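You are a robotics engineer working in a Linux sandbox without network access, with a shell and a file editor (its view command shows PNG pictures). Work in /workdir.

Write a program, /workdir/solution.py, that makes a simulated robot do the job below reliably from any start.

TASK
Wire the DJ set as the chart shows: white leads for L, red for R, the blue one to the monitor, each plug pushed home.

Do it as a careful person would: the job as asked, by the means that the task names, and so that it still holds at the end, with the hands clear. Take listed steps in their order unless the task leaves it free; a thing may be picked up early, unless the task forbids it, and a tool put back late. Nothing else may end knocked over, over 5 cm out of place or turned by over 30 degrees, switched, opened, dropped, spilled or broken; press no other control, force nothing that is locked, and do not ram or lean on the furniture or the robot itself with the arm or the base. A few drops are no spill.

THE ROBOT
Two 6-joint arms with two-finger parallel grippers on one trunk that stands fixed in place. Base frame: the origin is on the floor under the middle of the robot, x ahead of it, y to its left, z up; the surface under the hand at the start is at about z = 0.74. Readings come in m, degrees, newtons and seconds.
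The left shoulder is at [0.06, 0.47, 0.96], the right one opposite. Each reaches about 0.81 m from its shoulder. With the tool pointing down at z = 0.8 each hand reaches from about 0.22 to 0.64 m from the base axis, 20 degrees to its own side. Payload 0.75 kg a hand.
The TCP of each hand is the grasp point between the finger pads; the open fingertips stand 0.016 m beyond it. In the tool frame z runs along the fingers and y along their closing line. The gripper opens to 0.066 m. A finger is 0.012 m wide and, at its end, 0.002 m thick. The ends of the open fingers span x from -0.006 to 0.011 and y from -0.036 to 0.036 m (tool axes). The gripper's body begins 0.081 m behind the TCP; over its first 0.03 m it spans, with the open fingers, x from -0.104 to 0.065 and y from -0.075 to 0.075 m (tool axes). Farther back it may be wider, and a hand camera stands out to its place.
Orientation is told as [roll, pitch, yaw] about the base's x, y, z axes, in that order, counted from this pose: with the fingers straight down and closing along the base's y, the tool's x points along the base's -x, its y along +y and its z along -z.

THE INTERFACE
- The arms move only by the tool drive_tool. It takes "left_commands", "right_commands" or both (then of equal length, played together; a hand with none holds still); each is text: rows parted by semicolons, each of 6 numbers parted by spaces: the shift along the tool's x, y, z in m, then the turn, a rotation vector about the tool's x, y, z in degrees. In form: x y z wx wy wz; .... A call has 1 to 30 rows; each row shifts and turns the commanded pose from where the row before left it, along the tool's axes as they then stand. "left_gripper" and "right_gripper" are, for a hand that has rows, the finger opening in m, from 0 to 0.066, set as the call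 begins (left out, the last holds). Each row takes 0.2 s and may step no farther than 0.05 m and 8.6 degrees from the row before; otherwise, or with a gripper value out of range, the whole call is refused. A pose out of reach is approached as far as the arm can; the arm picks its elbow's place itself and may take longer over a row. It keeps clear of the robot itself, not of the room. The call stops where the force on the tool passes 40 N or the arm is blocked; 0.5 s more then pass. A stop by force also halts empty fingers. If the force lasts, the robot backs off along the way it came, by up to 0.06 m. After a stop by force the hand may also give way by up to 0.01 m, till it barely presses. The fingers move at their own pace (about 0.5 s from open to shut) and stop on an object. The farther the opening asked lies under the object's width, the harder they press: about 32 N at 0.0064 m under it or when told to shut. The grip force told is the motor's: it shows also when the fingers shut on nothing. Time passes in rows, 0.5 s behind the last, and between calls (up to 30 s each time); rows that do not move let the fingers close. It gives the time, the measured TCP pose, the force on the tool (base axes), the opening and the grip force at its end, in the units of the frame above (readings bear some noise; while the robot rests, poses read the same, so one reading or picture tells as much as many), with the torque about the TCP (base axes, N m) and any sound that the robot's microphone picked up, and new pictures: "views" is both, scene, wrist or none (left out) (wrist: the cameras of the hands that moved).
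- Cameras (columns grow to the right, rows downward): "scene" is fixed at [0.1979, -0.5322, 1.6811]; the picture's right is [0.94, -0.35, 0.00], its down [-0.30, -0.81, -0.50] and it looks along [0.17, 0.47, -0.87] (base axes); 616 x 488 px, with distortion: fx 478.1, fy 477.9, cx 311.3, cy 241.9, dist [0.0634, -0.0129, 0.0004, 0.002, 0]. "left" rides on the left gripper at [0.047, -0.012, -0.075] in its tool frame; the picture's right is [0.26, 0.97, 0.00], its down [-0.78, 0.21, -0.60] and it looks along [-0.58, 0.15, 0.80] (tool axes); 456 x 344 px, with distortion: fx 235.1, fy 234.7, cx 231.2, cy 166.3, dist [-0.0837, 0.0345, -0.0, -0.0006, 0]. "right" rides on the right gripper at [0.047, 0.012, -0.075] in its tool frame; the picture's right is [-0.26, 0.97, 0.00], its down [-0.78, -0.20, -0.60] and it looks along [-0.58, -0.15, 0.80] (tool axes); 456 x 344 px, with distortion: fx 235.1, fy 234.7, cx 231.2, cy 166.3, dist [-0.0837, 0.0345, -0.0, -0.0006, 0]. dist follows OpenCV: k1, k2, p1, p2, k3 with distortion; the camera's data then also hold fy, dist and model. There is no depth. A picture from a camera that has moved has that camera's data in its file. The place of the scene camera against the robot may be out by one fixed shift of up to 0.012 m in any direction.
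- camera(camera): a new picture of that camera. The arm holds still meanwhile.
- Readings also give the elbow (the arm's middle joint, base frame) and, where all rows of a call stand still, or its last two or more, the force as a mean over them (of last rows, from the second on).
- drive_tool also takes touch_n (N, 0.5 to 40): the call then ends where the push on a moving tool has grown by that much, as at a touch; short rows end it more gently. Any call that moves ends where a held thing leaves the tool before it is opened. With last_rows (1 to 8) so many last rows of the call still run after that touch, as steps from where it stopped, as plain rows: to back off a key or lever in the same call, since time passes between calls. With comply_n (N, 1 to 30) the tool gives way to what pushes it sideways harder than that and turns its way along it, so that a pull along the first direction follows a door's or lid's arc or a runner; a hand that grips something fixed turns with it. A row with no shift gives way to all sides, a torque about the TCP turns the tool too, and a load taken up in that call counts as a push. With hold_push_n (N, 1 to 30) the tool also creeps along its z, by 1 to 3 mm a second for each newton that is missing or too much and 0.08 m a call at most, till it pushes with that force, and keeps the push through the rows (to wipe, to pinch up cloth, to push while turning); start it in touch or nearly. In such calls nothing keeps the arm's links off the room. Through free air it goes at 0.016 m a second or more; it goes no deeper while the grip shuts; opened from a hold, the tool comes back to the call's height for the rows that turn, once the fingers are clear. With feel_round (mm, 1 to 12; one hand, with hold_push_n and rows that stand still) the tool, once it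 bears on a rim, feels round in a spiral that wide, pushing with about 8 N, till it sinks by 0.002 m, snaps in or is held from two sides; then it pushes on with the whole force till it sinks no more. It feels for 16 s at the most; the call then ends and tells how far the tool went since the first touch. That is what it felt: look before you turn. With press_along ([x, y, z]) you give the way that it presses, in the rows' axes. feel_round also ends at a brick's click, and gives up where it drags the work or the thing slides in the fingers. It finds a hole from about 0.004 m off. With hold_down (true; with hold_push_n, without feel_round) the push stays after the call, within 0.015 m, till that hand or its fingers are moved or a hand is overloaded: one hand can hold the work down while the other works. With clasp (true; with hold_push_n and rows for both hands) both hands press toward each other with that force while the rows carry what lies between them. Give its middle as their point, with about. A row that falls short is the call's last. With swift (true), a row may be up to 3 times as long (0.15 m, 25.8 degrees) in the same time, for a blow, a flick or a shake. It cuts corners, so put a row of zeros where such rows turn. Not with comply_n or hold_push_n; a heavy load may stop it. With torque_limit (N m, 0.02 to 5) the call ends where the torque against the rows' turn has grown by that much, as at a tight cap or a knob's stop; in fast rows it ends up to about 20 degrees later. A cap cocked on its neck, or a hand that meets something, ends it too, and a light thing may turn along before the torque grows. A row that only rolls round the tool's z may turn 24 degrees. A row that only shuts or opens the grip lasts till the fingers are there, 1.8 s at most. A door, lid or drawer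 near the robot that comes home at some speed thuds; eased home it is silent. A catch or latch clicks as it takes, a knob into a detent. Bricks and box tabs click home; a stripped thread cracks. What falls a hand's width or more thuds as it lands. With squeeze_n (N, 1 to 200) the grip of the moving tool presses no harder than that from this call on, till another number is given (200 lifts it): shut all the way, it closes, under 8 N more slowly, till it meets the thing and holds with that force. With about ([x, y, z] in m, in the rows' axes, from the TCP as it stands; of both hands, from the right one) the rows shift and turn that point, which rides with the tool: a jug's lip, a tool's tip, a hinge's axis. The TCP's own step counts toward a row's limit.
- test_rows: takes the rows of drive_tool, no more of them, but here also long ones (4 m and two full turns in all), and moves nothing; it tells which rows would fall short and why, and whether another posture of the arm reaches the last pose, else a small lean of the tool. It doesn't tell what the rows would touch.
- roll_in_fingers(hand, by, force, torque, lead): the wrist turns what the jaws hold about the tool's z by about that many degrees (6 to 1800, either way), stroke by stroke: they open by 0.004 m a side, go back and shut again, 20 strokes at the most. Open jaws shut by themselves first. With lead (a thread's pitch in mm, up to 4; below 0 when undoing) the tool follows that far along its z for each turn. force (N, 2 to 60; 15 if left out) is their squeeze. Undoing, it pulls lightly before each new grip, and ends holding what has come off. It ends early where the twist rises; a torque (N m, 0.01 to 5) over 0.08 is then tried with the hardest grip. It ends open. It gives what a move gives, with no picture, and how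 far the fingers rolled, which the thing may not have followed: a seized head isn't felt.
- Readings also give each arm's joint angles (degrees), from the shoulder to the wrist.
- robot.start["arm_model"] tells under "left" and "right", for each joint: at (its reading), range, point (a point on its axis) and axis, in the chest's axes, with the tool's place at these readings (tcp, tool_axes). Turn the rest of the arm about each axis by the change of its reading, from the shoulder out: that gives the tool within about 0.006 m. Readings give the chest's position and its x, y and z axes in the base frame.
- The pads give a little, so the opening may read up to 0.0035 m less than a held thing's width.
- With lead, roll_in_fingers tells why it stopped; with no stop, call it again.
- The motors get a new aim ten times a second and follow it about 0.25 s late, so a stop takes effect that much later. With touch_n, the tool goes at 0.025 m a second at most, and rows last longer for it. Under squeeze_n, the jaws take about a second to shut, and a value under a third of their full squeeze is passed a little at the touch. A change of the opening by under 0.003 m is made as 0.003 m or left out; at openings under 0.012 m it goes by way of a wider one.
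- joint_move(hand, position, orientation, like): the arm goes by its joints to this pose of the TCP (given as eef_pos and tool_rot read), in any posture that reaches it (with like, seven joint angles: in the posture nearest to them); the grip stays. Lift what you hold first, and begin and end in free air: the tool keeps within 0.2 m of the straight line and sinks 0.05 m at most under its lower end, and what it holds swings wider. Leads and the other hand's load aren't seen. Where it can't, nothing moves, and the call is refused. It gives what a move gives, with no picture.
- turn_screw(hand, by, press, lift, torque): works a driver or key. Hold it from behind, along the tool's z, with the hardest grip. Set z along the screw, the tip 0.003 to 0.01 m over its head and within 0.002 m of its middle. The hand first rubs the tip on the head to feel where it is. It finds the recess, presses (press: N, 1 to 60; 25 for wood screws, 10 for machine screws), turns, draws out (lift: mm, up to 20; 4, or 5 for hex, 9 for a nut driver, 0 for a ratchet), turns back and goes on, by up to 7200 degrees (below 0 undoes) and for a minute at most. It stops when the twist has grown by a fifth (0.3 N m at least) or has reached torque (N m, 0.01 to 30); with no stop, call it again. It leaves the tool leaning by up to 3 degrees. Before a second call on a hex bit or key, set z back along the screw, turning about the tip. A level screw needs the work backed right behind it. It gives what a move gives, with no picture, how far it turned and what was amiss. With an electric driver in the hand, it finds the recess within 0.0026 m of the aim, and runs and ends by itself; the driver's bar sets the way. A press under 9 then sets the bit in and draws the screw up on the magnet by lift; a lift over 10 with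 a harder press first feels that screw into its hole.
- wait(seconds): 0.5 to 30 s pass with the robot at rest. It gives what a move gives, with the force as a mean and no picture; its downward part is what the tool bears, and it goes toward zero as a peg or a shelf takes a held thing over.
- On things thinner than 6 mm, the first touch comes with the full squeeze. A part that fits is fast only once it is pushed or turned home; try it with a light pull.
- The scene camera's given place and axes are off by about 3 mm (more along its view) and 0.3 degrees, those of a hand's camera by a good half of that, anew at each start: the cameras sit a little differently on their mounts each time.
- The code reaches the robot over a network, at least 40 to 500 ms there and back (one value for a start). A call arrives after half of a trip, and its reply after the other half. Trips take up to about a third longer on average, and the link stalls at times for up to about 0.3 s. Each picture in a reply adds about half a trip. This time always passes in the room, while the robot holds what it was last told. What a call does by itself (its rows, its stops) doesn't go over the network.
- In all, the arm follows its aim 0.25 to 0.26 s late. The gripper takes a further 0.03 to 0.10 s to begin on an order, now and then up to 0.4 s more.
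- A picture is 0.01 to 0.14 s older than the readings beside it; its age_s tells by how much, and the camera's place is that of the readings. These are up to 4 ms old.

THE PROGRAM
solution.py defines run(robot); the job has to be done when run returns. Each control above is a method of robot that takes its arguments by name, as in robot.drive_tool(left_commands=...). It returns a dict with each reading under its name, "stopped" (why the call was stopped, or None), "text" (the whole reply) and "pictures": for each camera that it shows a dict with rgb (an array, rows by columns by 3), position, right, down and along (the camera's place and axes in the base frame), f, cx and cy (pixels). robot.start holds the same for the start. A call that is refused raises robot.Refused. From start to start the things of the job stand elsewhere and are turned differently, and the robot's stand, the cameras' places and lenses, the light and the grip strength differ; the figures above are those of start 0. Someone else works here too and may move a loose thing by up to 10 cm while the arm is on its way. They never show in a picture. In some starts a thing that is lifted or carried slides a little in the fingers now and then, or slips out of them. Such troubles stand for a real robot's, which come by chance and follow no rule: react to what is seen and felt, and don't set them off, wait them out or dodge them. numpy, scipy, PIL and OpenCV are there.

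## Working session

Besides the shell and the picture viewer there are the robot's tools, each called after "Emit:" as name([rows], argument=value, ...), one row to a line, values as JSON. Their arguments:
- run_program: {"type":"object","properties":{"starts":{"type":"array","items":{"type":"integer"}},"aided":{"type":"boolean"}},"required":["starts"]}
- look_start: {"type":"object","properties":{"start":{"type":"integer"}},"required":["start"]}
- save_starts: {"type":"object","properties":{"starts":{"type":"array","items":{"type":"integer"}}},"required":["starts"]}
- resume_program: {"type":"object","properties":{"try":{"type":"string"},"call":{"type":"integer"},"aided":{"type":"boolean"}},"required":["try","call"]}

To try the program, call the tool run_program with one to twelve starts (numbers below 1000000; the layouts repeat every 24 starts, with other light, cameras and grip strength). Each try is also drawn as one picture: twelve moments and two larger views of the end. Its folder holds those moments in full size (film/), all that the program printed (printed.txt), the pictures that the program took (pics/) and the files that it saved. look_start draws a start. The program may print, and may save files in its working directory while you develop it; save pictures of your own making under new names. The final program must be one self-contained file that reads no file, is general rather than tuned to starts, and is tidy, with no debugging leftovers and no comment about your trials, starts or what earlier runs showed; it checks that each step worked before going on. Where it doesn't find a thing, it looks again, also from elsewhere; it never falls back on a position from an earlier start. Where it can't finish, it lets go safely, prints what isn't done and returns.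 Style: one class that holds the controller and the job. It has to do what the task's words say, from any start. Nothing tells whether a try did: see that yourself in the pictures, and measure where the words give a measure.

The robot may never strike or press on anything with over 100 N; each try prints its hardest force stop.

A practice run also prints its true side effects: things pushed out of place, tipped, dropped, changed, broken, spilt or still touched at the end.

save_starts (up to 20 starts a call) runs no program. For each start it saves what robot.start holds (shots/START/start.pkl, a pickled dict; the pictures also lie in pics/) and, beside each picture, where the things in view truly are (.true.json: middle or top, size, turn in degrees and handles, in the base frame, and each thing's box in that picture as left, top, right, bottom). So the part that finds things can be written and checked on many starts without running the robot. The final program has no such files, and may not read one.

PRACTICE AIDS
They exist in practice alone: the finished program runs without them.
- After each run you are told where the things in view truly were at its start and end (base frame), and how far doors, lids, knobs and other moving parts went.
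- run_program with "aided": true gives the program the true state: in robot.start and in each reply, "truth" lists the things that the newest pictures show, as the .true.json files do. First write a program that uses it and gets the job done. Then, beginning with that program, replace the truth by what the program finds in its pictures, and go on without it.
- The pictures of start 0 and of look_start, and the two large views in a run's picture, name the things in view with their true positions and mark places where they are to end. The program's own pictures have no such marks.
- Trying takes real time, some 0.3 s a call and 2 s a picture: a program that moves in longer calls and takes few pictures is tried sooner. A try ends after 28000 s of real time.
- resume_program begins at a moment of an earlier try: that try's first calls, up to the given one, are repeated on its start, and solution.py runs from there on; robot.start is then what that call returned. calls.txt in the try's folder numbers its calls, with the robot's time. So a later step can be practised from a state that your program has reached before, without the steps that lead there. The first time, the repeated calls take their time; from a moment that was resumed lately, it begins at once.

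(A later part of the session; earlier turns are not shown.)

View /workdir/v/m0.png

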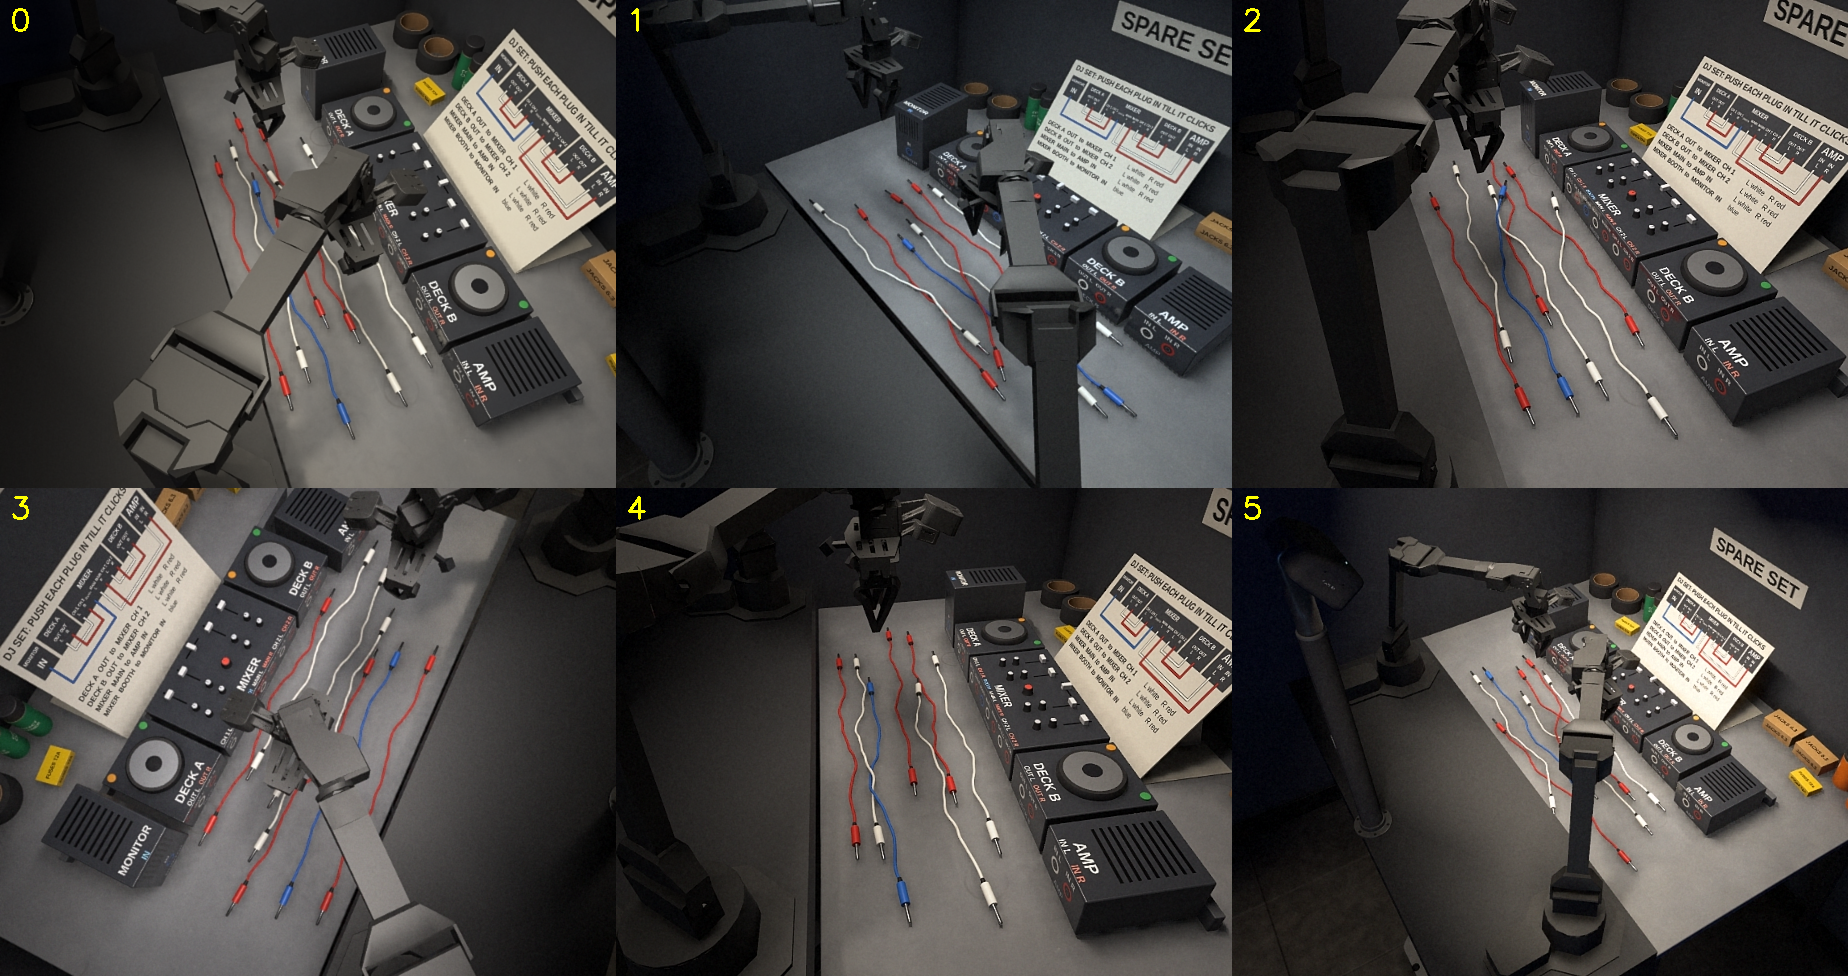

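View /workdir/v/m1.png

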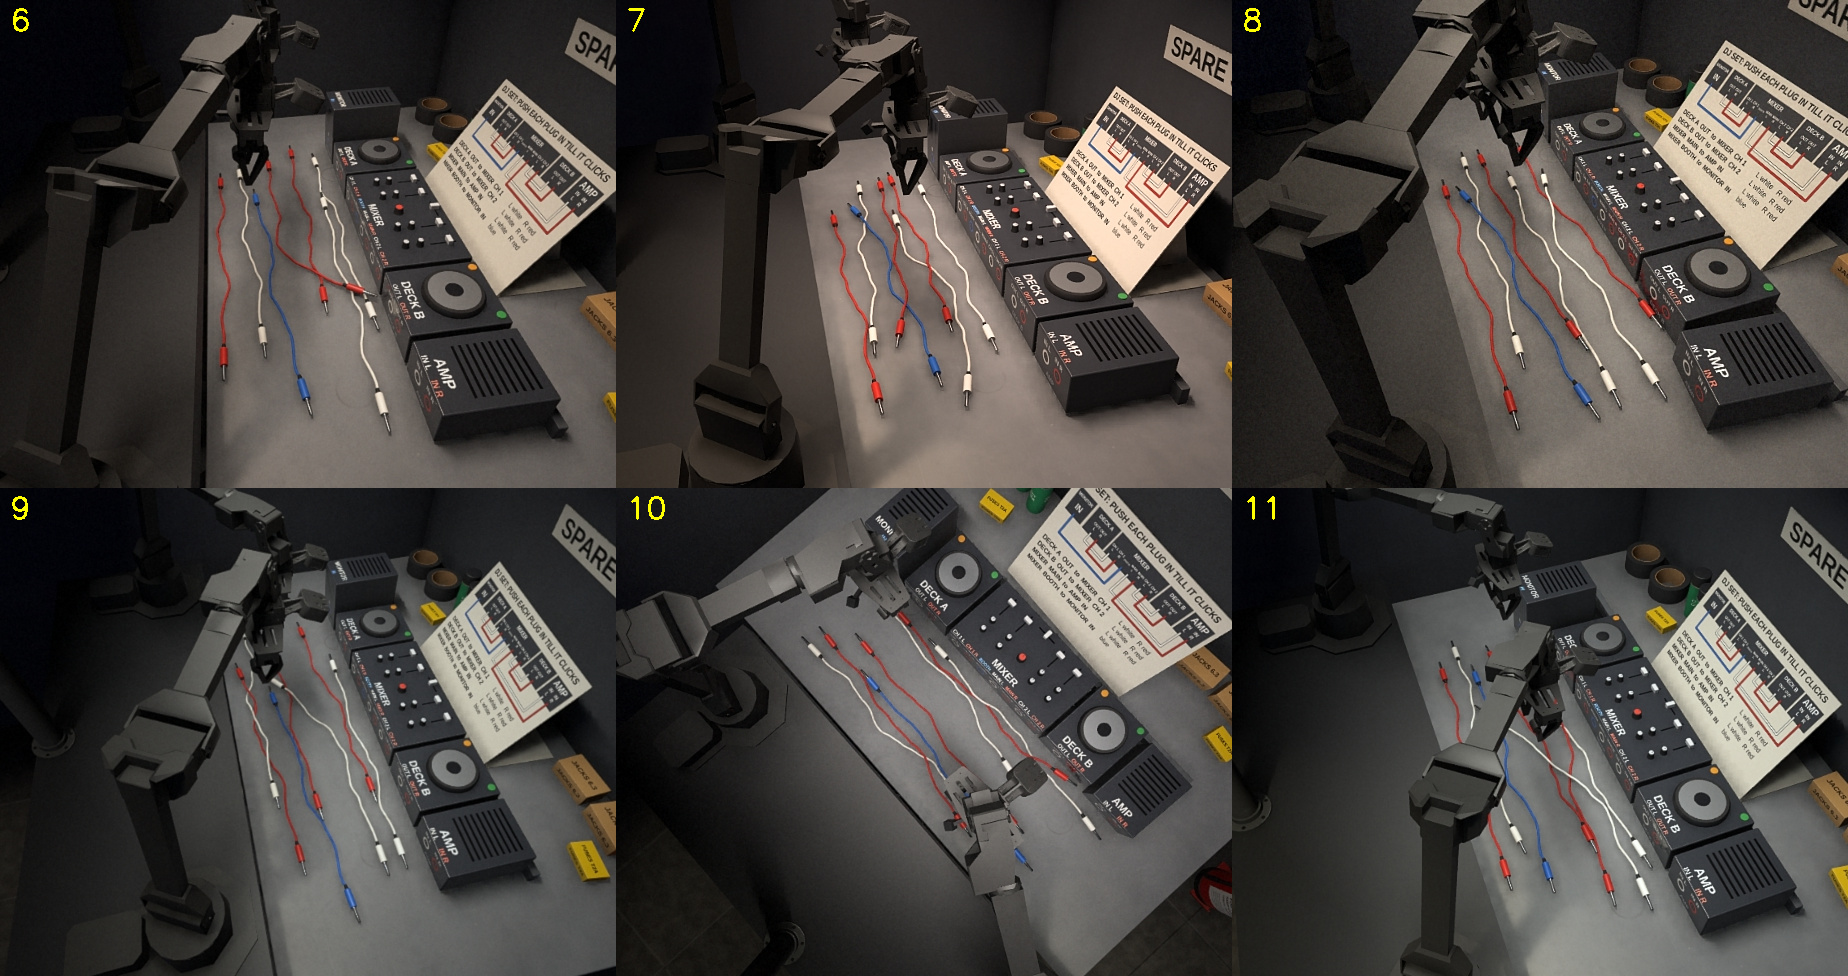

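View /workdir/v/m2.png

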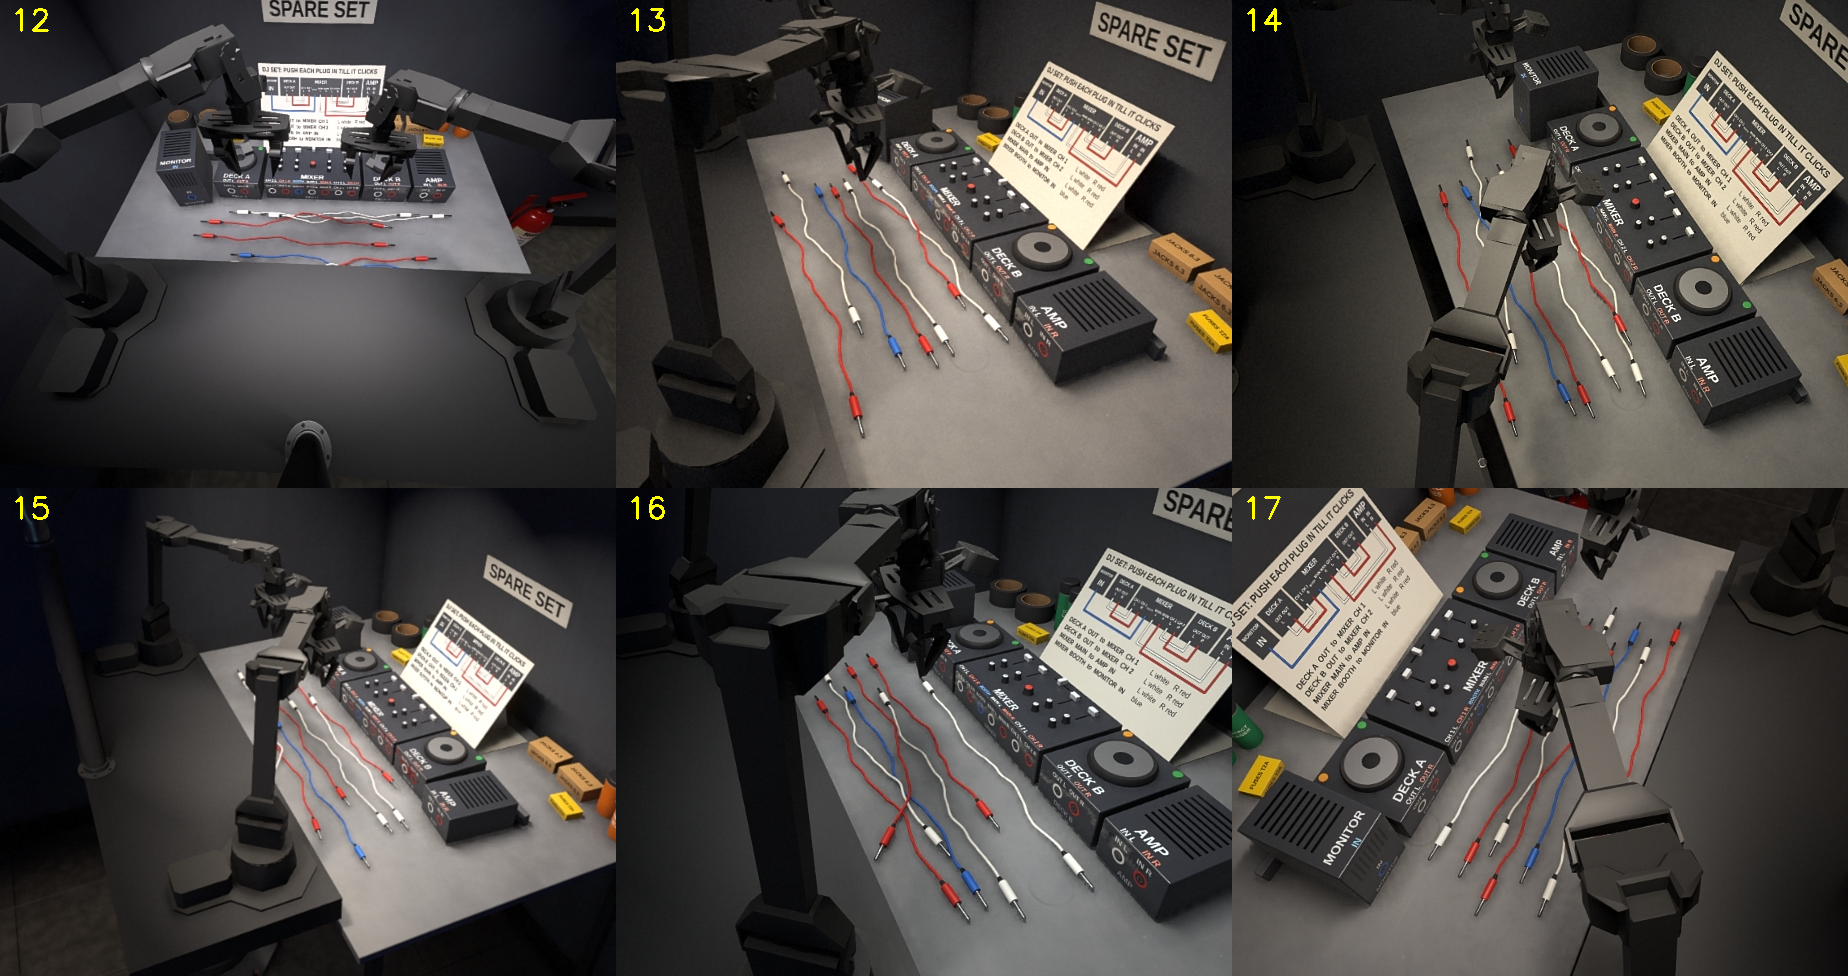

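View /workdir/v/m3.png

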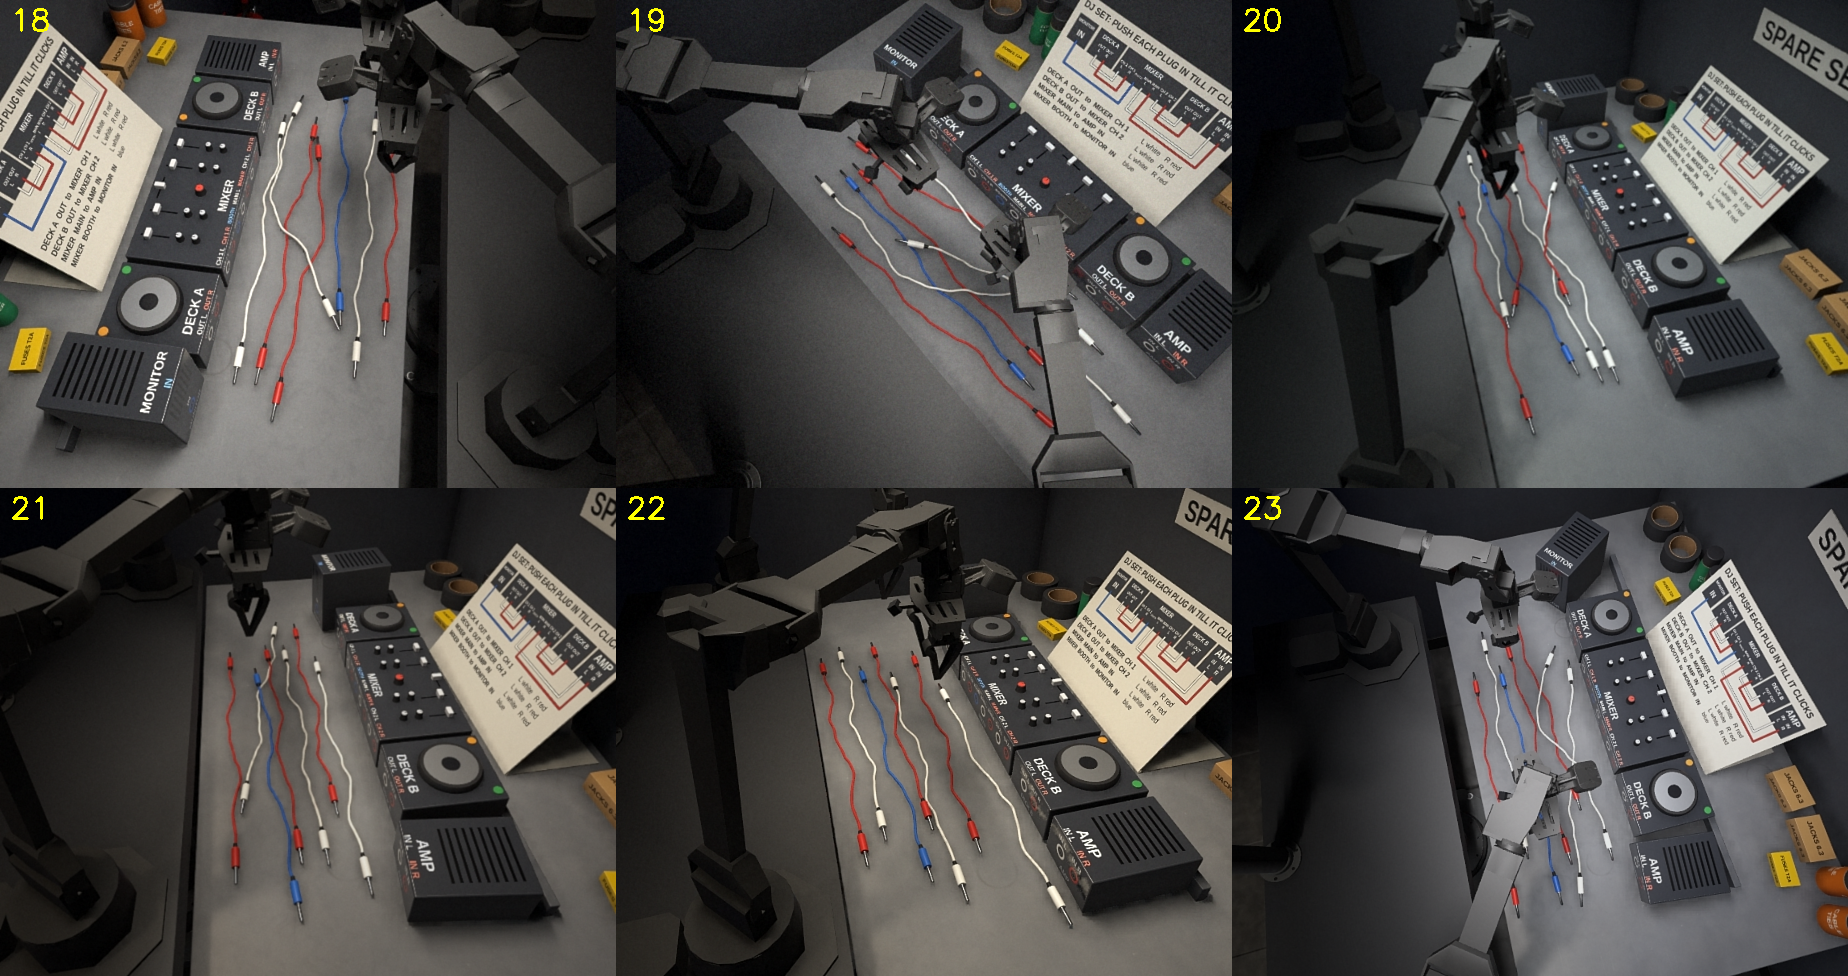

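```bash
cd /workdir; python3 -c "
import json, collections
names=collections.Counter()
for s in range(24):
    allt={}
    for c in ['scene','left','right']:
        t=json.load(open(f'shots/{s}/pics/000_{c}.true.json'))
        for th in t['things']:
            names[th['name']]+=1
            allt[(th['name'],tuple(th['centre']))]=th
    print(s,len(allt))
    print('   ',' '.join(f\"{k[0][0]}({k[1][0]:.2f},{k[1][1]:.2f},{k[1][2]:.3f})\" for k in allt if 'plug' in k[0]))
print(names)
"; cat shots/12/pics/000_scene.true.json | python3 -m json.tool --compact | head -c 1500
```

```text
0 16
    w(0.47,0.24,0.747) w(0.50,-0.33,0.747) r(0.38,0.33,0.747) r(0.39,-0.24,0.747) w(0.35,0.19,0.747) w(0.42,-0.38,0.747) r(0.33,0.38,0.747) r(0.34,-0.19,0.747) b(0.31,0.17,0.747) b(0.31,-0.40,0.747)
1 16
    w(0.55,0.37,0.747) w(0.55,-0.20,0.747) r(0.51,0.42,0.747) r(0.48,-0.15,0.747) w(0.42,0.29,0.747) w(0.40,-0.28,0.747) r(0.44,0.42,0.747) r(0.32,-0.12,0.747) b(0.37,0.26,0.747) b(0.44,-0.31,0.747)
2 16
    w(0.49,0.12,0.747) w(0.44,-0.44,0.747) r(0.44,0.28,0.747) r(0.48,-0.28,0.747) w(0.37,0.22,0.747) w(0.37,-0.35,0.747) r(0.41,0.38,0.747) r(0.35,-0.18,0.747) b(0.40,0.20,0.752) b(0.32,-0.35,0.747)
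3 16
    w(0.47,0.22,0.747) w(0.46,-0.35,0.747) r(0.50,0.38,0.747) r(0.49,-0.19,0.747) w(0.40,0.25,0.747) w(0.41,-0.31,0.747) r(0.38,0.47,0.747) r(0.34,-0.09,0.747) b(0.30,0.43,0.747) b(0.30,-0.13,0.747)
4 16
    w(0.47,0.26,0.747) w(0.46,-0.31,0.747) r(0.42,0.38,0.747) r(0.42,-0.19,0.747) w(0.41,0.14,0.747) w(0.43,-0.42,0.747) r(0.37,0.41,0.747) r(0.35,-0.16,0.747) b(0.30,0.17,0.747) b(0.30,-0.40,0.747)
5 16
    w(0.47,0.32,0.747) w(0.46,-0.25,0.747) r(0.41,0.38,0.747) r(0.42,-0.18,0.747) w(0.36,0.27,0.747) w(0.39,-0.29,0.747) r(0.46,0.42,0.747) r(0.34,-0.12,0.747) b(0.32,0.43,0.747) b(0.31,-0.14,0.747)
6 16
    w(0.47,0.24,0.747) w(0.46,-0.33,0.747) r(0.42,0.49,0.747) r(0.41,-0.08,0.747) w(0.48,0.43,0.747) w(0.50,-0.14,0.747) r(0.35,0.43,0.747) r(0.49,-0.08,0.753) b(0.30,0.28,0.747) b(0.34,-0.28,0.747)
7 16
    w(0.47,0.37,0.747) w(0.47,-0.19,0.747) r(0.41,0.44,0.747) r(0.41,-0.13,0.747) w(0.38,0.25,0.747) w(0.39,-0.30,0.747) r(0.38,0.42,0.747) r(0.31,-0.14,0.747) b(0.30,0.31,0.747) b(0.35,-0.25,0.747)
8 16
    w(0.47,0.17,0.747) w(0.46,-0.39,0.747) r(0.45,0.30,0.747) r(0.52,-0.27,0.747) w(0.39,0.19,0.747) w(0.39,-0.38,0.747) r(0.35,0.30,0.747) r(0.37,-0.27,0.747) b(0.27,0.18,0.747) b(0.34,-0.39,0.747)
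9 16
    w(0.49,0.17,0.747) w(0.48,-0.40,0.747) r(0.43,0.33,0.747) r(0.47,-0.24,0.747) w(0.31,0.14,0.747) w(0.44,-0.40,0.747) r(0.33,0.32,0.747) r(0.34,-0.25,0.747) b(0.30,0.09,0.747) b(0.35,-0.47,0.747)
10 16
    w(0.46,0.50,0.747) w(0.42,-0.07,0.747) r(0.48,0.40,0.747) r(0.51,-0.16,0.747) w(0.49,0.28,0.747) w(0.47,-0.29,0.747) r(0.36,0.41,0.747) r(0.34,-0.16,0.747) b(0.31,0.33,0.747) b(0.30,-0.24,0.747)
11 16
    w(0.31,0.15,0.747) w(0.47,-0.38,0.747) r(0.38,0.33,0.747) r(0.41,-0.23,0.747) w(0.44,0.26,0.747) w(0.50,-0.30,0.747) r(0.50,0.21,0.747) r(0.41,-0.35,0.747) b(0.32,0.28,0.747) b(0.31,-0.28,0.747)
12 16
    w(0.41,0.26,0.747) w(0.42,-0.31,0.747) r(0.36,0.35,0.747) r(0.37,-0.21,0.747) w(0.40,0.15,0.748) w(0.42,-0.41,0.747) r(0.31,0.36,0.747) r(0.30,-0.21,0.747) b(0.24,0.23,0.747) b(0.21,-0.34,0.747)
13 16
    w(0.46,0.22,0.747) w(0.50,-0.35,0.747) r(0.42,0.32,0.747) r(0.47,-0.24,0.747) w(0.39,0.23,0.747) w(0.40,-0.34,0.747) r(0.35,0.22,0.747) r(0.37,-0.35,0.747) b(0.31,0.24,0.747) b(0.32,-0.33,0.747)
14 16
    w(0.54,0.35,0.747) w(0.51,-0.21,0.747) r(0.49,0.46,0.747) r(0.53,-0.11,0.749) w(0.44,0.38,0.747) w(0.46,-0.19,0.747) r(0.40,0.35,0.747) r(0.40,-0.22,0.747) b(0.34,0.36,0.747) b(0.37,-0.20,0.747)
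15 16
    w(0.46,0.19,0.747) w(0.45,-0.38,0.747) r(0.44,0.33,0.747) r(0.49,-0.24,0.747) w(0.39,0.19,0.747) w(0.40,-0.37,0.747) r(0.35,0.32,0.747) r(0.35,-0.25,0.747) b(0.31,0.12,0.747) b(0.30,-0.45,0.747)
16 16
    w(0.48,0.19,0.747) w(0.48,-0.38,0.747) r(0.41,0.35,0.747) r(0.41,-0.22,0.747) w(0.38,0.19,0.747) w(0.36,-0.38,0.747) r(0.34,0.33,0.747) r(0.23,-0.21,0.747) b(0.31,0.23,0.747) b(0.32,-0.34,0.747)
17 16
    w(0.47,0.27,0.747) w(0.46,-0.29,0.747) r(0.41,0.28,0.747) r(0.42,-0.29,0.747) w(0.38,0.22,0.747) w(0.38,-0.34,0.747) r(0.36,0.32,0.747) r(0.35,-0.25,0.747) b(0.31,0.24,0.747) b(0.32,-0.33,0.747)
18 16
    w(0.52,0.42,0.747) w(0.54,-0.15,0.747) r(0.48,0.42,0.747) r(0.47,-0.15,0.747) w(0.37,0.30,0.747) w(0.52,-0.22,0.747) r(0.44,0.47,0.747) r(0.45,-0.09,0.747) b(0.36,0.29,0.747) b(0.41,-0.28,0.747)
19 16
    w(0.46,0.35,0.747) w(0.46,-0.22,0.747) r(0.39,0.45,0.747) r(0.50,-0.11,0.747) w(0.32,0.17,0.752) w(0.40,-0.37,0.747) r(0.35,0.38,0.747) r(0.35,-0.19,0.747) b(0.31,0.39,0.747) b(0.31,-0.18,0.747)
20 16
    w(0.50,0.24,0.747) w(0.43,-0.30,0.747) r(0.46,0.45,0.747) r(0.41,-0.11,0.747) w(0.39,0.27,0.747) w(0.40,-0.29,0.747) r(0.34,0.45,0.747) r(0.29,-0.11,0.747) b(0.31,0.29,0.747) b(0.36,-0.27,0.747)
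21 16
    w(0.46,0.16,0.747) w(0.46,-0.41,0.747) r(0.42,0.32,0.747) r(0.43,-0.25,0.747) w(0.39,0.22,0.747) w(0.40,-0.35,0.747) r(0.34,0.23,0.747) r(0.35,-0.34,0.747) b(0.31,0.13,0.747) b(0.34,-0.44,0.747)
22 16
    w(0.48,0.10,0.747) w(0.50,-0.47,0.747) r(0.44,0.26,0.747) r(0.41,-0.31,0.747) w(0.37,0.18,0.747) w(0.36,-0.39,0.747) r(0.35,0.32,0.747) r(0.35,-0.24,0.747) b(0.30,0.22,0.747) b(0.32,-0.35,0.747)
23 16
    w(0.50,0.38,0.747) w(0.51,-0.15,0.747) r(0.43,0.55,0.747) r(0.47,-0.02,0.751) w(0.54,0.32,0.747) w(0.42,-0.23,0.747) r(0.39,0.43,0.747) r(0.41,-0.14,0.747) b(0.36,0.35,0.747) b(0.36,-0.22,0.747)
Counter({'white plug': 288, 'red plug': 288, 'white lead': 216, 'red lead': 144, 'blue plug': 144, 'blue lead': 72})
{"time_s":0.0,"things":[{"name":"white lead","centre":[0.413,-0.022,0.743],"corners":[[0.409,0.226,0.747],[0.417,-0.27,0.747],[0.417,-0.27,0.747],[0.409,0.226,0.747]],"top_z":0.747,"box":[251,211,397,218]},{"name":"white plug","centre":[0.407,0.262,0.747],"size":[0.014,0.014,0.076],"yaw":7.0,"tilt":90,"foot_top_z":[0.74,0.754],"box":[229,210,251,215]},{"name":"white plug","centre":[0.419,-0.306,0.747],"size":[0.014,0.014,0.076],"yaw":6.0,"tilt":90,"foot_top_z":[0.74,0.754],"box":[396,213,419,218]},{"name":"red lead","centre":[0.382,0.067,0.745],"corners":[[0.364,0.311,0.747],[0.378,-0.177,0.747],[0.378,-0.177,0.747],[0.364,0.311,0.747]],"top_z":0.75,"box":[224,212,369,226]},{"name":"red plug","centre":[0.363,0.347,0.747],"size":[0.014,0.014,0.076],"yaw":1.0,"tilt":90,"foot_top_z":[0.739,0.755],"box":[200,220,224,224]},{"name":"red plug","centre":[0.371,-0.212,0.747],"size":[0.014,0.014,0.076],"yaw":169.0,"tilt":90,"foot_top_z":[0.739,0.755],"box":[369,222,392,229]},{"name":"white lead","centre":[0.398,-0.127,0.744],"corners":[[0.396,0.119,0.75],[0.415,-0.375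,0.747],[0.415,-0.375,0.747],[0.396,0.119,0.75]],"top_z":0.75,"box":[282,214,429,223]},{"name":"white plug","centre":[0.399,0.155,0.748],"size":[0.014,0.014,0.076],"yaw":-41.0,"tilt":85,"foot_top_z":[0.737,0.758],"box":[261,213,282,218]},{"name":"white plug","centre":[0.418,-0.411,0.747],"size":[0.014,0.014,0.076],"yaw":-177.0,"tilt":90,"foot_top_z":[0.74,0.754],"box":[429,214,452,218]},{"name":"red lead","centre":[0.303,0
```

Emit:
look_start(start=12)

```text
clock: 0.0
left_eef_pos: [0.2617, 0.124, 1.0947]
left_tool_rot: [0.5, 0.4, -0.1]
left_wrist_force: [0.6, 0.1, -0.4]
left_moment: [-0.01, 0.02, -0.04]
left_opening: 0.066
left_gripper_force: 0.1
left_joint angles: [59.7, 9.1, 0.0, 71.7, 0.2, 99.8, 59.6]
left_elbow: [0.114, 0.3779, 1.2469]
right_eef_pos: [0.331, -0.1261, 1.0208]
right_tool_rot: [-0.6, 0.4, 0.0]
right_wrist_force: [0.0, -0.4, 0.2]
right_moment: [0.03, -0.02, -0.01]
right_opening: 0.066
right_gripper_force: 0.1
right_joint angles: [51.8, 16.1, 0.0, 76.1, 0.0, 88.6, 51.8]
right_elbow: [0.147, -0.36, 1.232]
chest position: [-0.0, 0.0001, 0.9599]
chest axes: [[1.0, 0.0, 0.0], [0.0, 1.0, 0.0], [0.0, 0.0, 1.0]]
head pan, tilt: [2.5, 59.0]
pictures: runs/003_start12/pics/000_scene.png, runs/003_start12/pics/000_right.png, runs/003_start12/pics/000_left.png
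```

View /workdir/runs/003_start12/pics/000_scene.png

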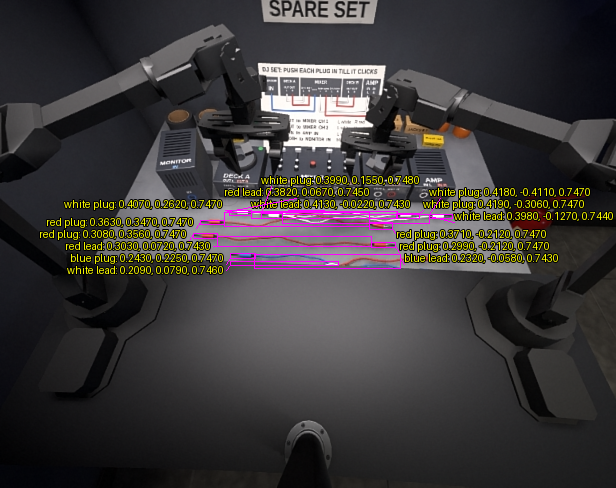

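```bash
cd /workdir; ls -R runs | head -30; python3 -c "
import pickle
for s in range(24):
    st=pickle.load(open(f'shots/{s}/start.pkl','rb'))
    print(s,[k for k in st if 'head' in k], st['left_opening'], st['pictures']['left']['dist'], st['pictures']['left']['cx'],st['pictures']['left']['cy'],st['pictures']['scene']['dist'],st['pictures']['scene']['model'])
"
python3 -c "
import cv2, numpy as np
ims=[]
for s in [0,1,2,3,4,5]:
    ims.append(np.vstack([cv2.imread(f'shots/{s}/pics/000_{c}.png')[::-1,::-1] for c in ['left','right']]))
cv2.imwrite('v/w.png',np.hstack(ims[:4]))
"
```

```text
runs:
003_start12

runs/003_start12:
pics

runs/003_start12/pics:
000_left.json
000_left.png
000_right.json
000_right.png
000_scene.json
000_scene.png
0 [] 0.0659 [-0.0837  0.0345 -0.     -0.0006  0.    ] 231.2 166.3 [ 0.0634 -0.0129  0.0004  0.002   0.    ] radial
1 [] 0.066 [-0.0837  0.0345 -0.     -0.0006  0.    ] 231.2 166.3 [ 0.0634 -0.0129  0.0004  0.002   0.    ] radial
2 [] 0.0659 [-0.0837  0.0345 -0.     -0.0006  0.    ] 231.2 166.3 [ 0.0634 -0.0129  0.0004  0.002   0.    ] radial
3 [] 0.066 [-0.0837  0.0345 -0.     -0.0006  0.    ] 231.2 166.3 [ 0.0634 -0.0129  0.0004  0.002   0.    ] radial
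4 [] 0.066 [-0.0837  0.0345 -0.     -0.0006  0.    ] 231.2 166.3 [ 0.0634 -0.0129  0.0004  0.002   0.    ] radial
5 [] 0.0661 [-0.0837  0.0345 -0.     -0.0006  0.    ] 231.2 166.3 [ 0.0634 -0.0129  0.0004  0.002   0.    ] radial
6 [] 0.066 [-0.0837  0.0345 -0.     -0.0006  0.    ] 231.2 166.3 [ 0.0634 -0.0129  0.0004  0.002   0.    ] radial
7 [] 0.0659 [-0.0837  0.0345 -0.     -0.0006  0.    ] 231.2 166.3 [ 0.0634 -0.0129  0.0004  0.002   0.    ] radial
8 [] 0.066 [-0.0837  0.0345 -0.     -0.0006  0.    ] 231.2 166.3 [ 0.0634 -0.0129  0.0004  0.002   0.    ] radial
9 [] 0.0661 [-0.0837  0.0345 -0.     -0.0006  0.    ] 231.2 166.3 [ 0.0634 -0.0129  0.0004  0.002   0.    ] radial
10 [] 0.0659 [-0.0837  0.0345 -0.     -0.0006  0.    ] 231.2 166.3 [ 0.0634 -0.0129  0.0004  0.002   0.    ] radial
11 [] 0.066 [-0.0837  0.0345 -0.     -0.0006  0.    ] 231.2 166.3 [ 0.0634 -0.0129  0.0004  0.002   0.    ] radial
12 ['head pan, tilt'] 0.066 [-0.0837  0.0345 -0.     -0.0006  0.    ] 231.2 166.3 [ 0.0634 -0.0129  0.0004  0.002   0.    ] radial
13 [] 0.0659 [-0.0837  0.0345 -0.     -0.0006  0.    ] 231.2 166.3 [ 0.0634 -0.0129  0.0004  0.002   0.    ] radial
14 [] 0.066 [-0.0837  0.0345 -0.     -0.0006  0.    ] 231.2 166.3 [ 0.0634 -0.0129  0.0004  0.002   0.    ] radial
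15 [] 0.0661 [-0.0837  0.0345 -0.     -0.0006  0.    ] 231.2 166.3 [ 0.0634 -0.0129  0.0004  0.002   0.    ] radial
16 [] 0.066 [-0.0837  0.0345 -0.     -0.0006  0.    ] 231.2 166.3 [ 0.0634 -0.0129  0.0004  0.002   0.    ] radial
17 [] 0.066 [-0.0837  0.0345 -0.     -0.0006  0.    ] 231.2 166.3 [ 0.0634 -0.0129  0.0004  0.002   0.    ] radial
18 [] 0.066 [-0.0837  0.0345 -0.     -0.0006  0.    ] 231.2 166.3 [ 0.0634 -0.0129  0.0004  0.002   0.    ] radial
19 [] 0.066 [-0.0837  0.0345 -0.     -0.0006  0.    ] 231.2 166.3 [ 0.0634 -0.0129  0.0004  0.002   0.    ] radial
20 [] 0.066 [-0.0837  0.0345 -0.     -0.0006  0.    ] 231.2 166.3 [ 0.0634 -0.0129  0.0004  0.002   0.    ] radial
21 [] 0.0659 [-0.0837  0.0345 -0.     -0.0006  0.    ] 231.2 166.3 [ 0.0634 -0.0129  0.0004  0.002   0.    ] radial
22 [] 0.0659 [-0.0837  0.0345 -0.     -0.0006  0.    ] 231.2 166.3 [ 0.0634 -0.0129  0.0004  0.002   0.    ] radial
23 [] 0.066 [-0.0837  0.0345 -0.     -0.0006  0.    ] 231.2 166.3 [ 0.0634 -0.0129  0.0004  0.002   0.    ] radial
```

View /workdir/v/w.png

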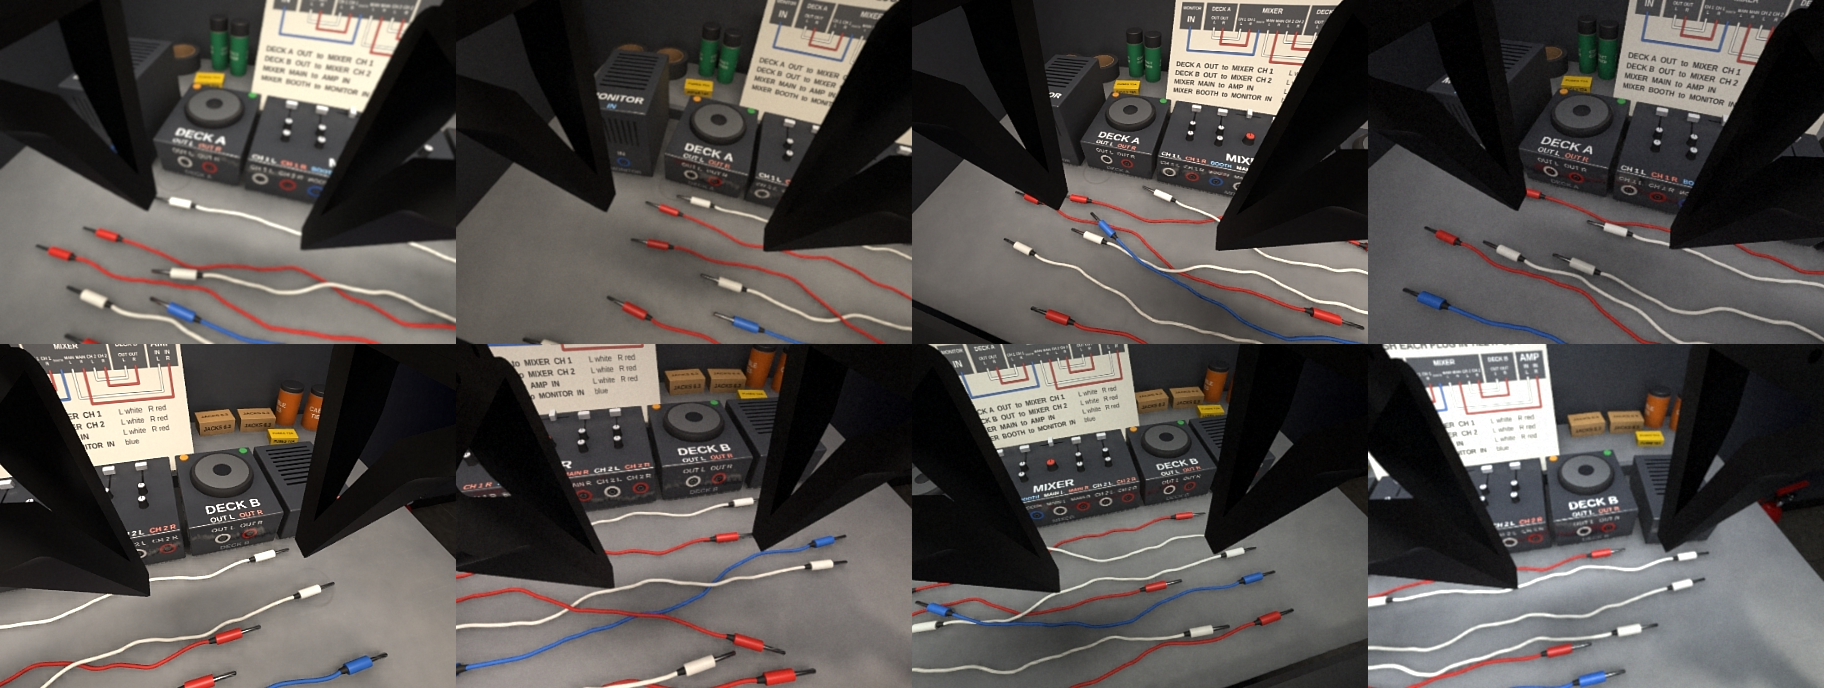

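```bash
cd /workdir; cat > solution.py <<'EOF'
import numpy as np, pickle, os, time
from scipy.spatial.transform import Rotation as Rot
R0=np.diag([-1.,1,-1])
def Rm(rpy): return Rot.from_euler('xyz',rpy,degrees=True).as_matrix()@R0
class X:
    def __init__(s,robot):
        s.r=robot; s.last=robot.start; s.log=[robot.start]
        s.cmd={h:s.pose(h) for h in('left','right')}
    def pose(s,h): return np.array(s.last[h+'_eef_pos']),Rm(s.last[h+'_tool_rot'])
    def rows(s,h,p,R,n):
        p0,Ra=s.cmd[h]; rv=Rot.from_matrix(Ra.T@R).as_rotvec()/n
        out=[]
        for i in range(n):
            Ri=Ra@Rot.from_rotvec(rv*i).as_matrix()
            out.append(' '.join('%.5f'%v for v in [*(Ri.T@(p-p0)/n),*np.degrees(rv)]))
        return out
    def go(s,goals,views=None,**kw):
        n=1
        for h,(p,R) in goals.items():
            p0,Ra=s.cmd[h]
            n=max(n,int(np.ceil(np.linalg.norm(p-p0)/0.04)),int(np.ceil(np.degrees(Rot.from_matrix(Ra.T@R).magnitude())/8)))
        a={h+'_commands':';'.join(s.rows(h,np.array(p),R,n)+['0 0 0 0 0 0']) for h,(p,R) in goals.items()}
        if views: a['views']=views
        t=time.time()
        s.last=s.r.drive_tool(**a,**kw); s.log.append(s.last)
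        for h,(p,R) in goals.items():
            s.cmd[h]=(np.array(p),R); q,Q=s.pose(h)
            print(h,'goal',np.round(p,3),'err mm',np.round((q-p)*1000,1),'deg',np.round(np.degrees(Rot.from_matrix(Q@R.T).as_rotvec()),1),s.last[h+'_wrist_force'],s.last['stopped'],'clock',s.last['clock'],'real %.1f'%(time.time()-t),n)
def run(robot):
    print(os.getcwd(), os.listdir('.'), dir(robot))
    x=X(robot); A=np.array
    x.go({'left':(A([.33,.45,1.0]),Rm([0,0,0])),'right':(A([.33,-.45,1.0]),Rm([0,0,0]))},'both')
    print(x.last['text'])
    for i in range(3): x.go(dict(x.cmd))
    x.go({'left':(A([.38,.33,.86]),Rm([0,-20,0])),'right':(A([.38,-.33,.86]),Rm([0,-20,0]))},'both')
    x.go({'left':(A([.42,.33,.80]),Rm([0,-30,0])),'right':(A([.42,-.33,.80]),Rm([0,-30,0]))},'both')
    x.go({'left':(A([.42,.2,.80]),Rm([0,-30,0])),'right':(A([.42,-.2,.80]),Rm([0,-30,0]))},'both')
    x.go({'left':(A([.42,.05,.80]),Rm([0,-30,0])),'right':(A([.42,-.3,.80]),Rm([0,-30,0]))},'both')
    x.go({'left':(A([.42,.3,.80]),Rm([0,-30,0])),'right':(A([.42,-.05,.80]),Rm([0,-30,0]))},'both')
    x.go({'left':(A([.36,.25,.95]),Rm([0,30,0])),'right':(A([.36,-.25,.95]),Rm([0,30,0]))},'both')
    x.go({'left':(A([.36,.25,.85]),Rm([0,0,90])),'right':(A([.36,-.25,.85]),Rm([0,0,-90]))},'both')
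    x.go({'left':(A([.36,.25,.85]),Rm([0,0,90])),'right':(A([.36,-.25,.85]),Rm([0,0,-90]))},'both',left_gripper=0.014,right_gripper=0.0)
    print(robot.test_rows(left_commands='0 0 0.01 0 0 0; -0.5 0 0 0 0 0'))
    pickle.dump(x.log,open('log.pkl','wb'))
EOF
```

```text
(no output)
```

Emit:
run_program(starts=[0], aided=true)

```text
start 0: the program ran to its end; ended at 29 s after 13 calls; force stops 0; side effects: none; picture: runs/004_start0/film.png
truly, at the start (base frame, m): white lead middle [0.482, -0.047, 0.743]; white plug middle [0.465, 0.237, 0.747], turned 8.0 degrees; white plug middle [0.499, -0.33, 0.747], turned 8.0 degrees; red lead middle [0.387, 0.043, 0.743]; red plug middle [0.376, 0.326, 0.747], turned 33.0 degrees; red plug middle [0.389, -0.238, 0.747], turned 7.0 degrees; white lead middle [0.395, -0.094, 0.744]; white plug middle [0.355, 0.187, 0.747], turned 12.0 degrees; white plug middle [0.421, -0.378, 0.747], turned -176.0 degrees; red lead middle [0.335, 0.096, 0.743]; red plug middle [0.328, 0.38, 0.747], turned 176.0 degrees; red plug middle [0.342, -0.188, 0.747], turned 177.0 degrees; blue lead middle [0.307, -0.113, 0.743]; blue plug middle [0.311, 0.172, 0.747], turned 0.0 degrees; blue plug middle [0.31, -0.396, 0.747], turned 178.0 degrees; white lead middle [0.282, 0.008, 0.743]
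truly, at the end (base frame, m): white lead middle [0.482, -0.047, 0.743]; white plug middle [0.465, 0.237, 0.747], turned 8.0 degrees; white plug middle [0.499, -0.33, 0.747], turned 8.0 degrees; red lead middle [0.387, 0.043, 0.743]; red plug middle [0.376, 0.326, 0.747], turned 33.0 degrees; red plug middle [0.389, -0.238, 0.747], turned 7.0 degrees; white lead middle [0.395, -0.094, 0.744]; white plug middle [0.355, 0.187, 0.747], turned 12.0 degrees; white plug middle [0.421, -0.378, 0.747], turned -176.0 degrees; red lead middle [0.335, 0.096, 0.743]; red plug middle [0.328, 0.38, 0.747], turned 176.0 degrees; red plug middle [0.342, -0.188, 0.747], turned 177.0 degrees; blue lead middle [0.307, -0.113, 0.743]; blue plug middle [0.311, 0.172, 0.747], turned 0.0 degrees; blue plug middle [0.31, -0.396, 0.747], turned 178.0 degrees; white lead middle [0.282, 0.008, 0.743]
me': 'white lead', 'centre': [0.482, -0.047, 0.743], 'corners': [[0.467, 0.201, 0.747], [0.497, -0.294, 0.747], [0.497, -0.294, 0.747], [0.467, 0.201, 0.747]], 'top_z': 0.747}, {'name': 'white plug', 'centre': [0.465, 0.237, 0.747], 'size': [0.014, 0.014, 0.076], 'yaw': 8.0, 'tilt': 90, 'foot_top_z': [0.74, 0.754]}, {'name': 'white plug', 'centre': [0.499, -0.33, 0.747], 'size': [0.014, 0.014, 0.076], 'yaw': 8.0, 'tilt': 90, 'foot_top_z': [0.74, 0.754]}, {'name': 'red lead', 'centre': [0.387, 0.043, 0.743], 'corners': [[0.377, 0.29, 0.747], [0.388, -0.202, 0.747], [0.388, -0.202, 0.747], [0.377, 0.29, 0.747]], 'top_z': 0.747}, {'name': 'red plug', 'centre': [0.376, 0.326, 0.747], 'size': [0.014, 0.014, 0.076], 'yaw': 33.0, 'tilt': 90, 'foot_top_z': [0.74, 0.754]}, {'name': 'red plug', 'centre': [0.389, -0.238, 0.747], 'size': [0.014, 0.014, 0.076], 'yaw': 7.0, 'tilt': 90, 'foot_top_z': [0.74, 0.754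]}, {'name': 'white lead', 'centre': [0.395, -0.094, 0.744], 'corners': [[0.362, 0.152, 0.747], [0.419, -0.342, 0.747], [0.419, -0.342, 0.747], [0.362, 0.152, 0.747]], 'top_z': 0.747}, {'name': 'white plug', 'centre': [0.355, 0.187, 0.747], 'size': [0.014, 0.014, 0.076], 'yaw': 12.0, 'tilt': 90, 'foot_top_z': [0.739, 0.755]}, {'name': 'white plug', 'centre': [0.421, -0.378, 0.747], 'size': [0.014, 0.014, 0.076], 'yaw': -176.0, 'tilt': 90, 'foot_top_z': [0.739, 0.755]}, {'name': 'red lead', 'centre': [0.335, 0.096, 0.743], 'corners': [[0.329, 0.344, 0.747], [0.341, -0.152, 0.747], [0.341, -0.152, 0.747], [0.329, 0.344, 0.747]], 'top_z': 0.747}, {'name': 'red plug', 'centre': [0.328, 0.38, 0.747], 'size': [0.014, 0.014, 0.076], 'yaw': 176.0, 'tilt': 90, 'foot_top_z': [0.74, 0.754]}, {'name': 'red plug', 'centre': [0.342, -0.188, 0.747], 'size': [0.014, 0.014, 0.076], 'yaw': 177.0, 'tilt': 90, 'foot_top_z': [0.74, 0.754]}, {'name': 'blue lead', 'centre': [0.307, -0.113, 0.743], 'corners': [[0.308, 0.136, 0.747], [0.309, -0.36, 0.747], [0.309, -0.36, 0.747], [0.308, 0.136, 0.747]], 'top_z': 0.747}, {'name': 'blue plug', 'centre': [0.311, 0.172, 0.747], 'size': [0.014, 0.014, 0.076], 'yaw': 0.0, 'tilt': 90, 'foot_top_z': [0.74, 0.754]}, {'name': 'blue plug', 'centre': [0.31, -0.396, 0.747], 'size': [0.014, 0.014, 0.076], 'yaw': 178.0, 'tilt': 90, 'foot_top_z': [0.74, 0.754]}, {'name': 'white lead', 'centre': [0.282, 0.008, 0.743], 'corners': [[0.273, -0.24, 0.747], [0.273, -0.24, 0.747], [0.289, 0.256, 0.747], [0.289, 0.256, 0.747]], 'top_z': 0.747}], 'pictures': {}}
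```

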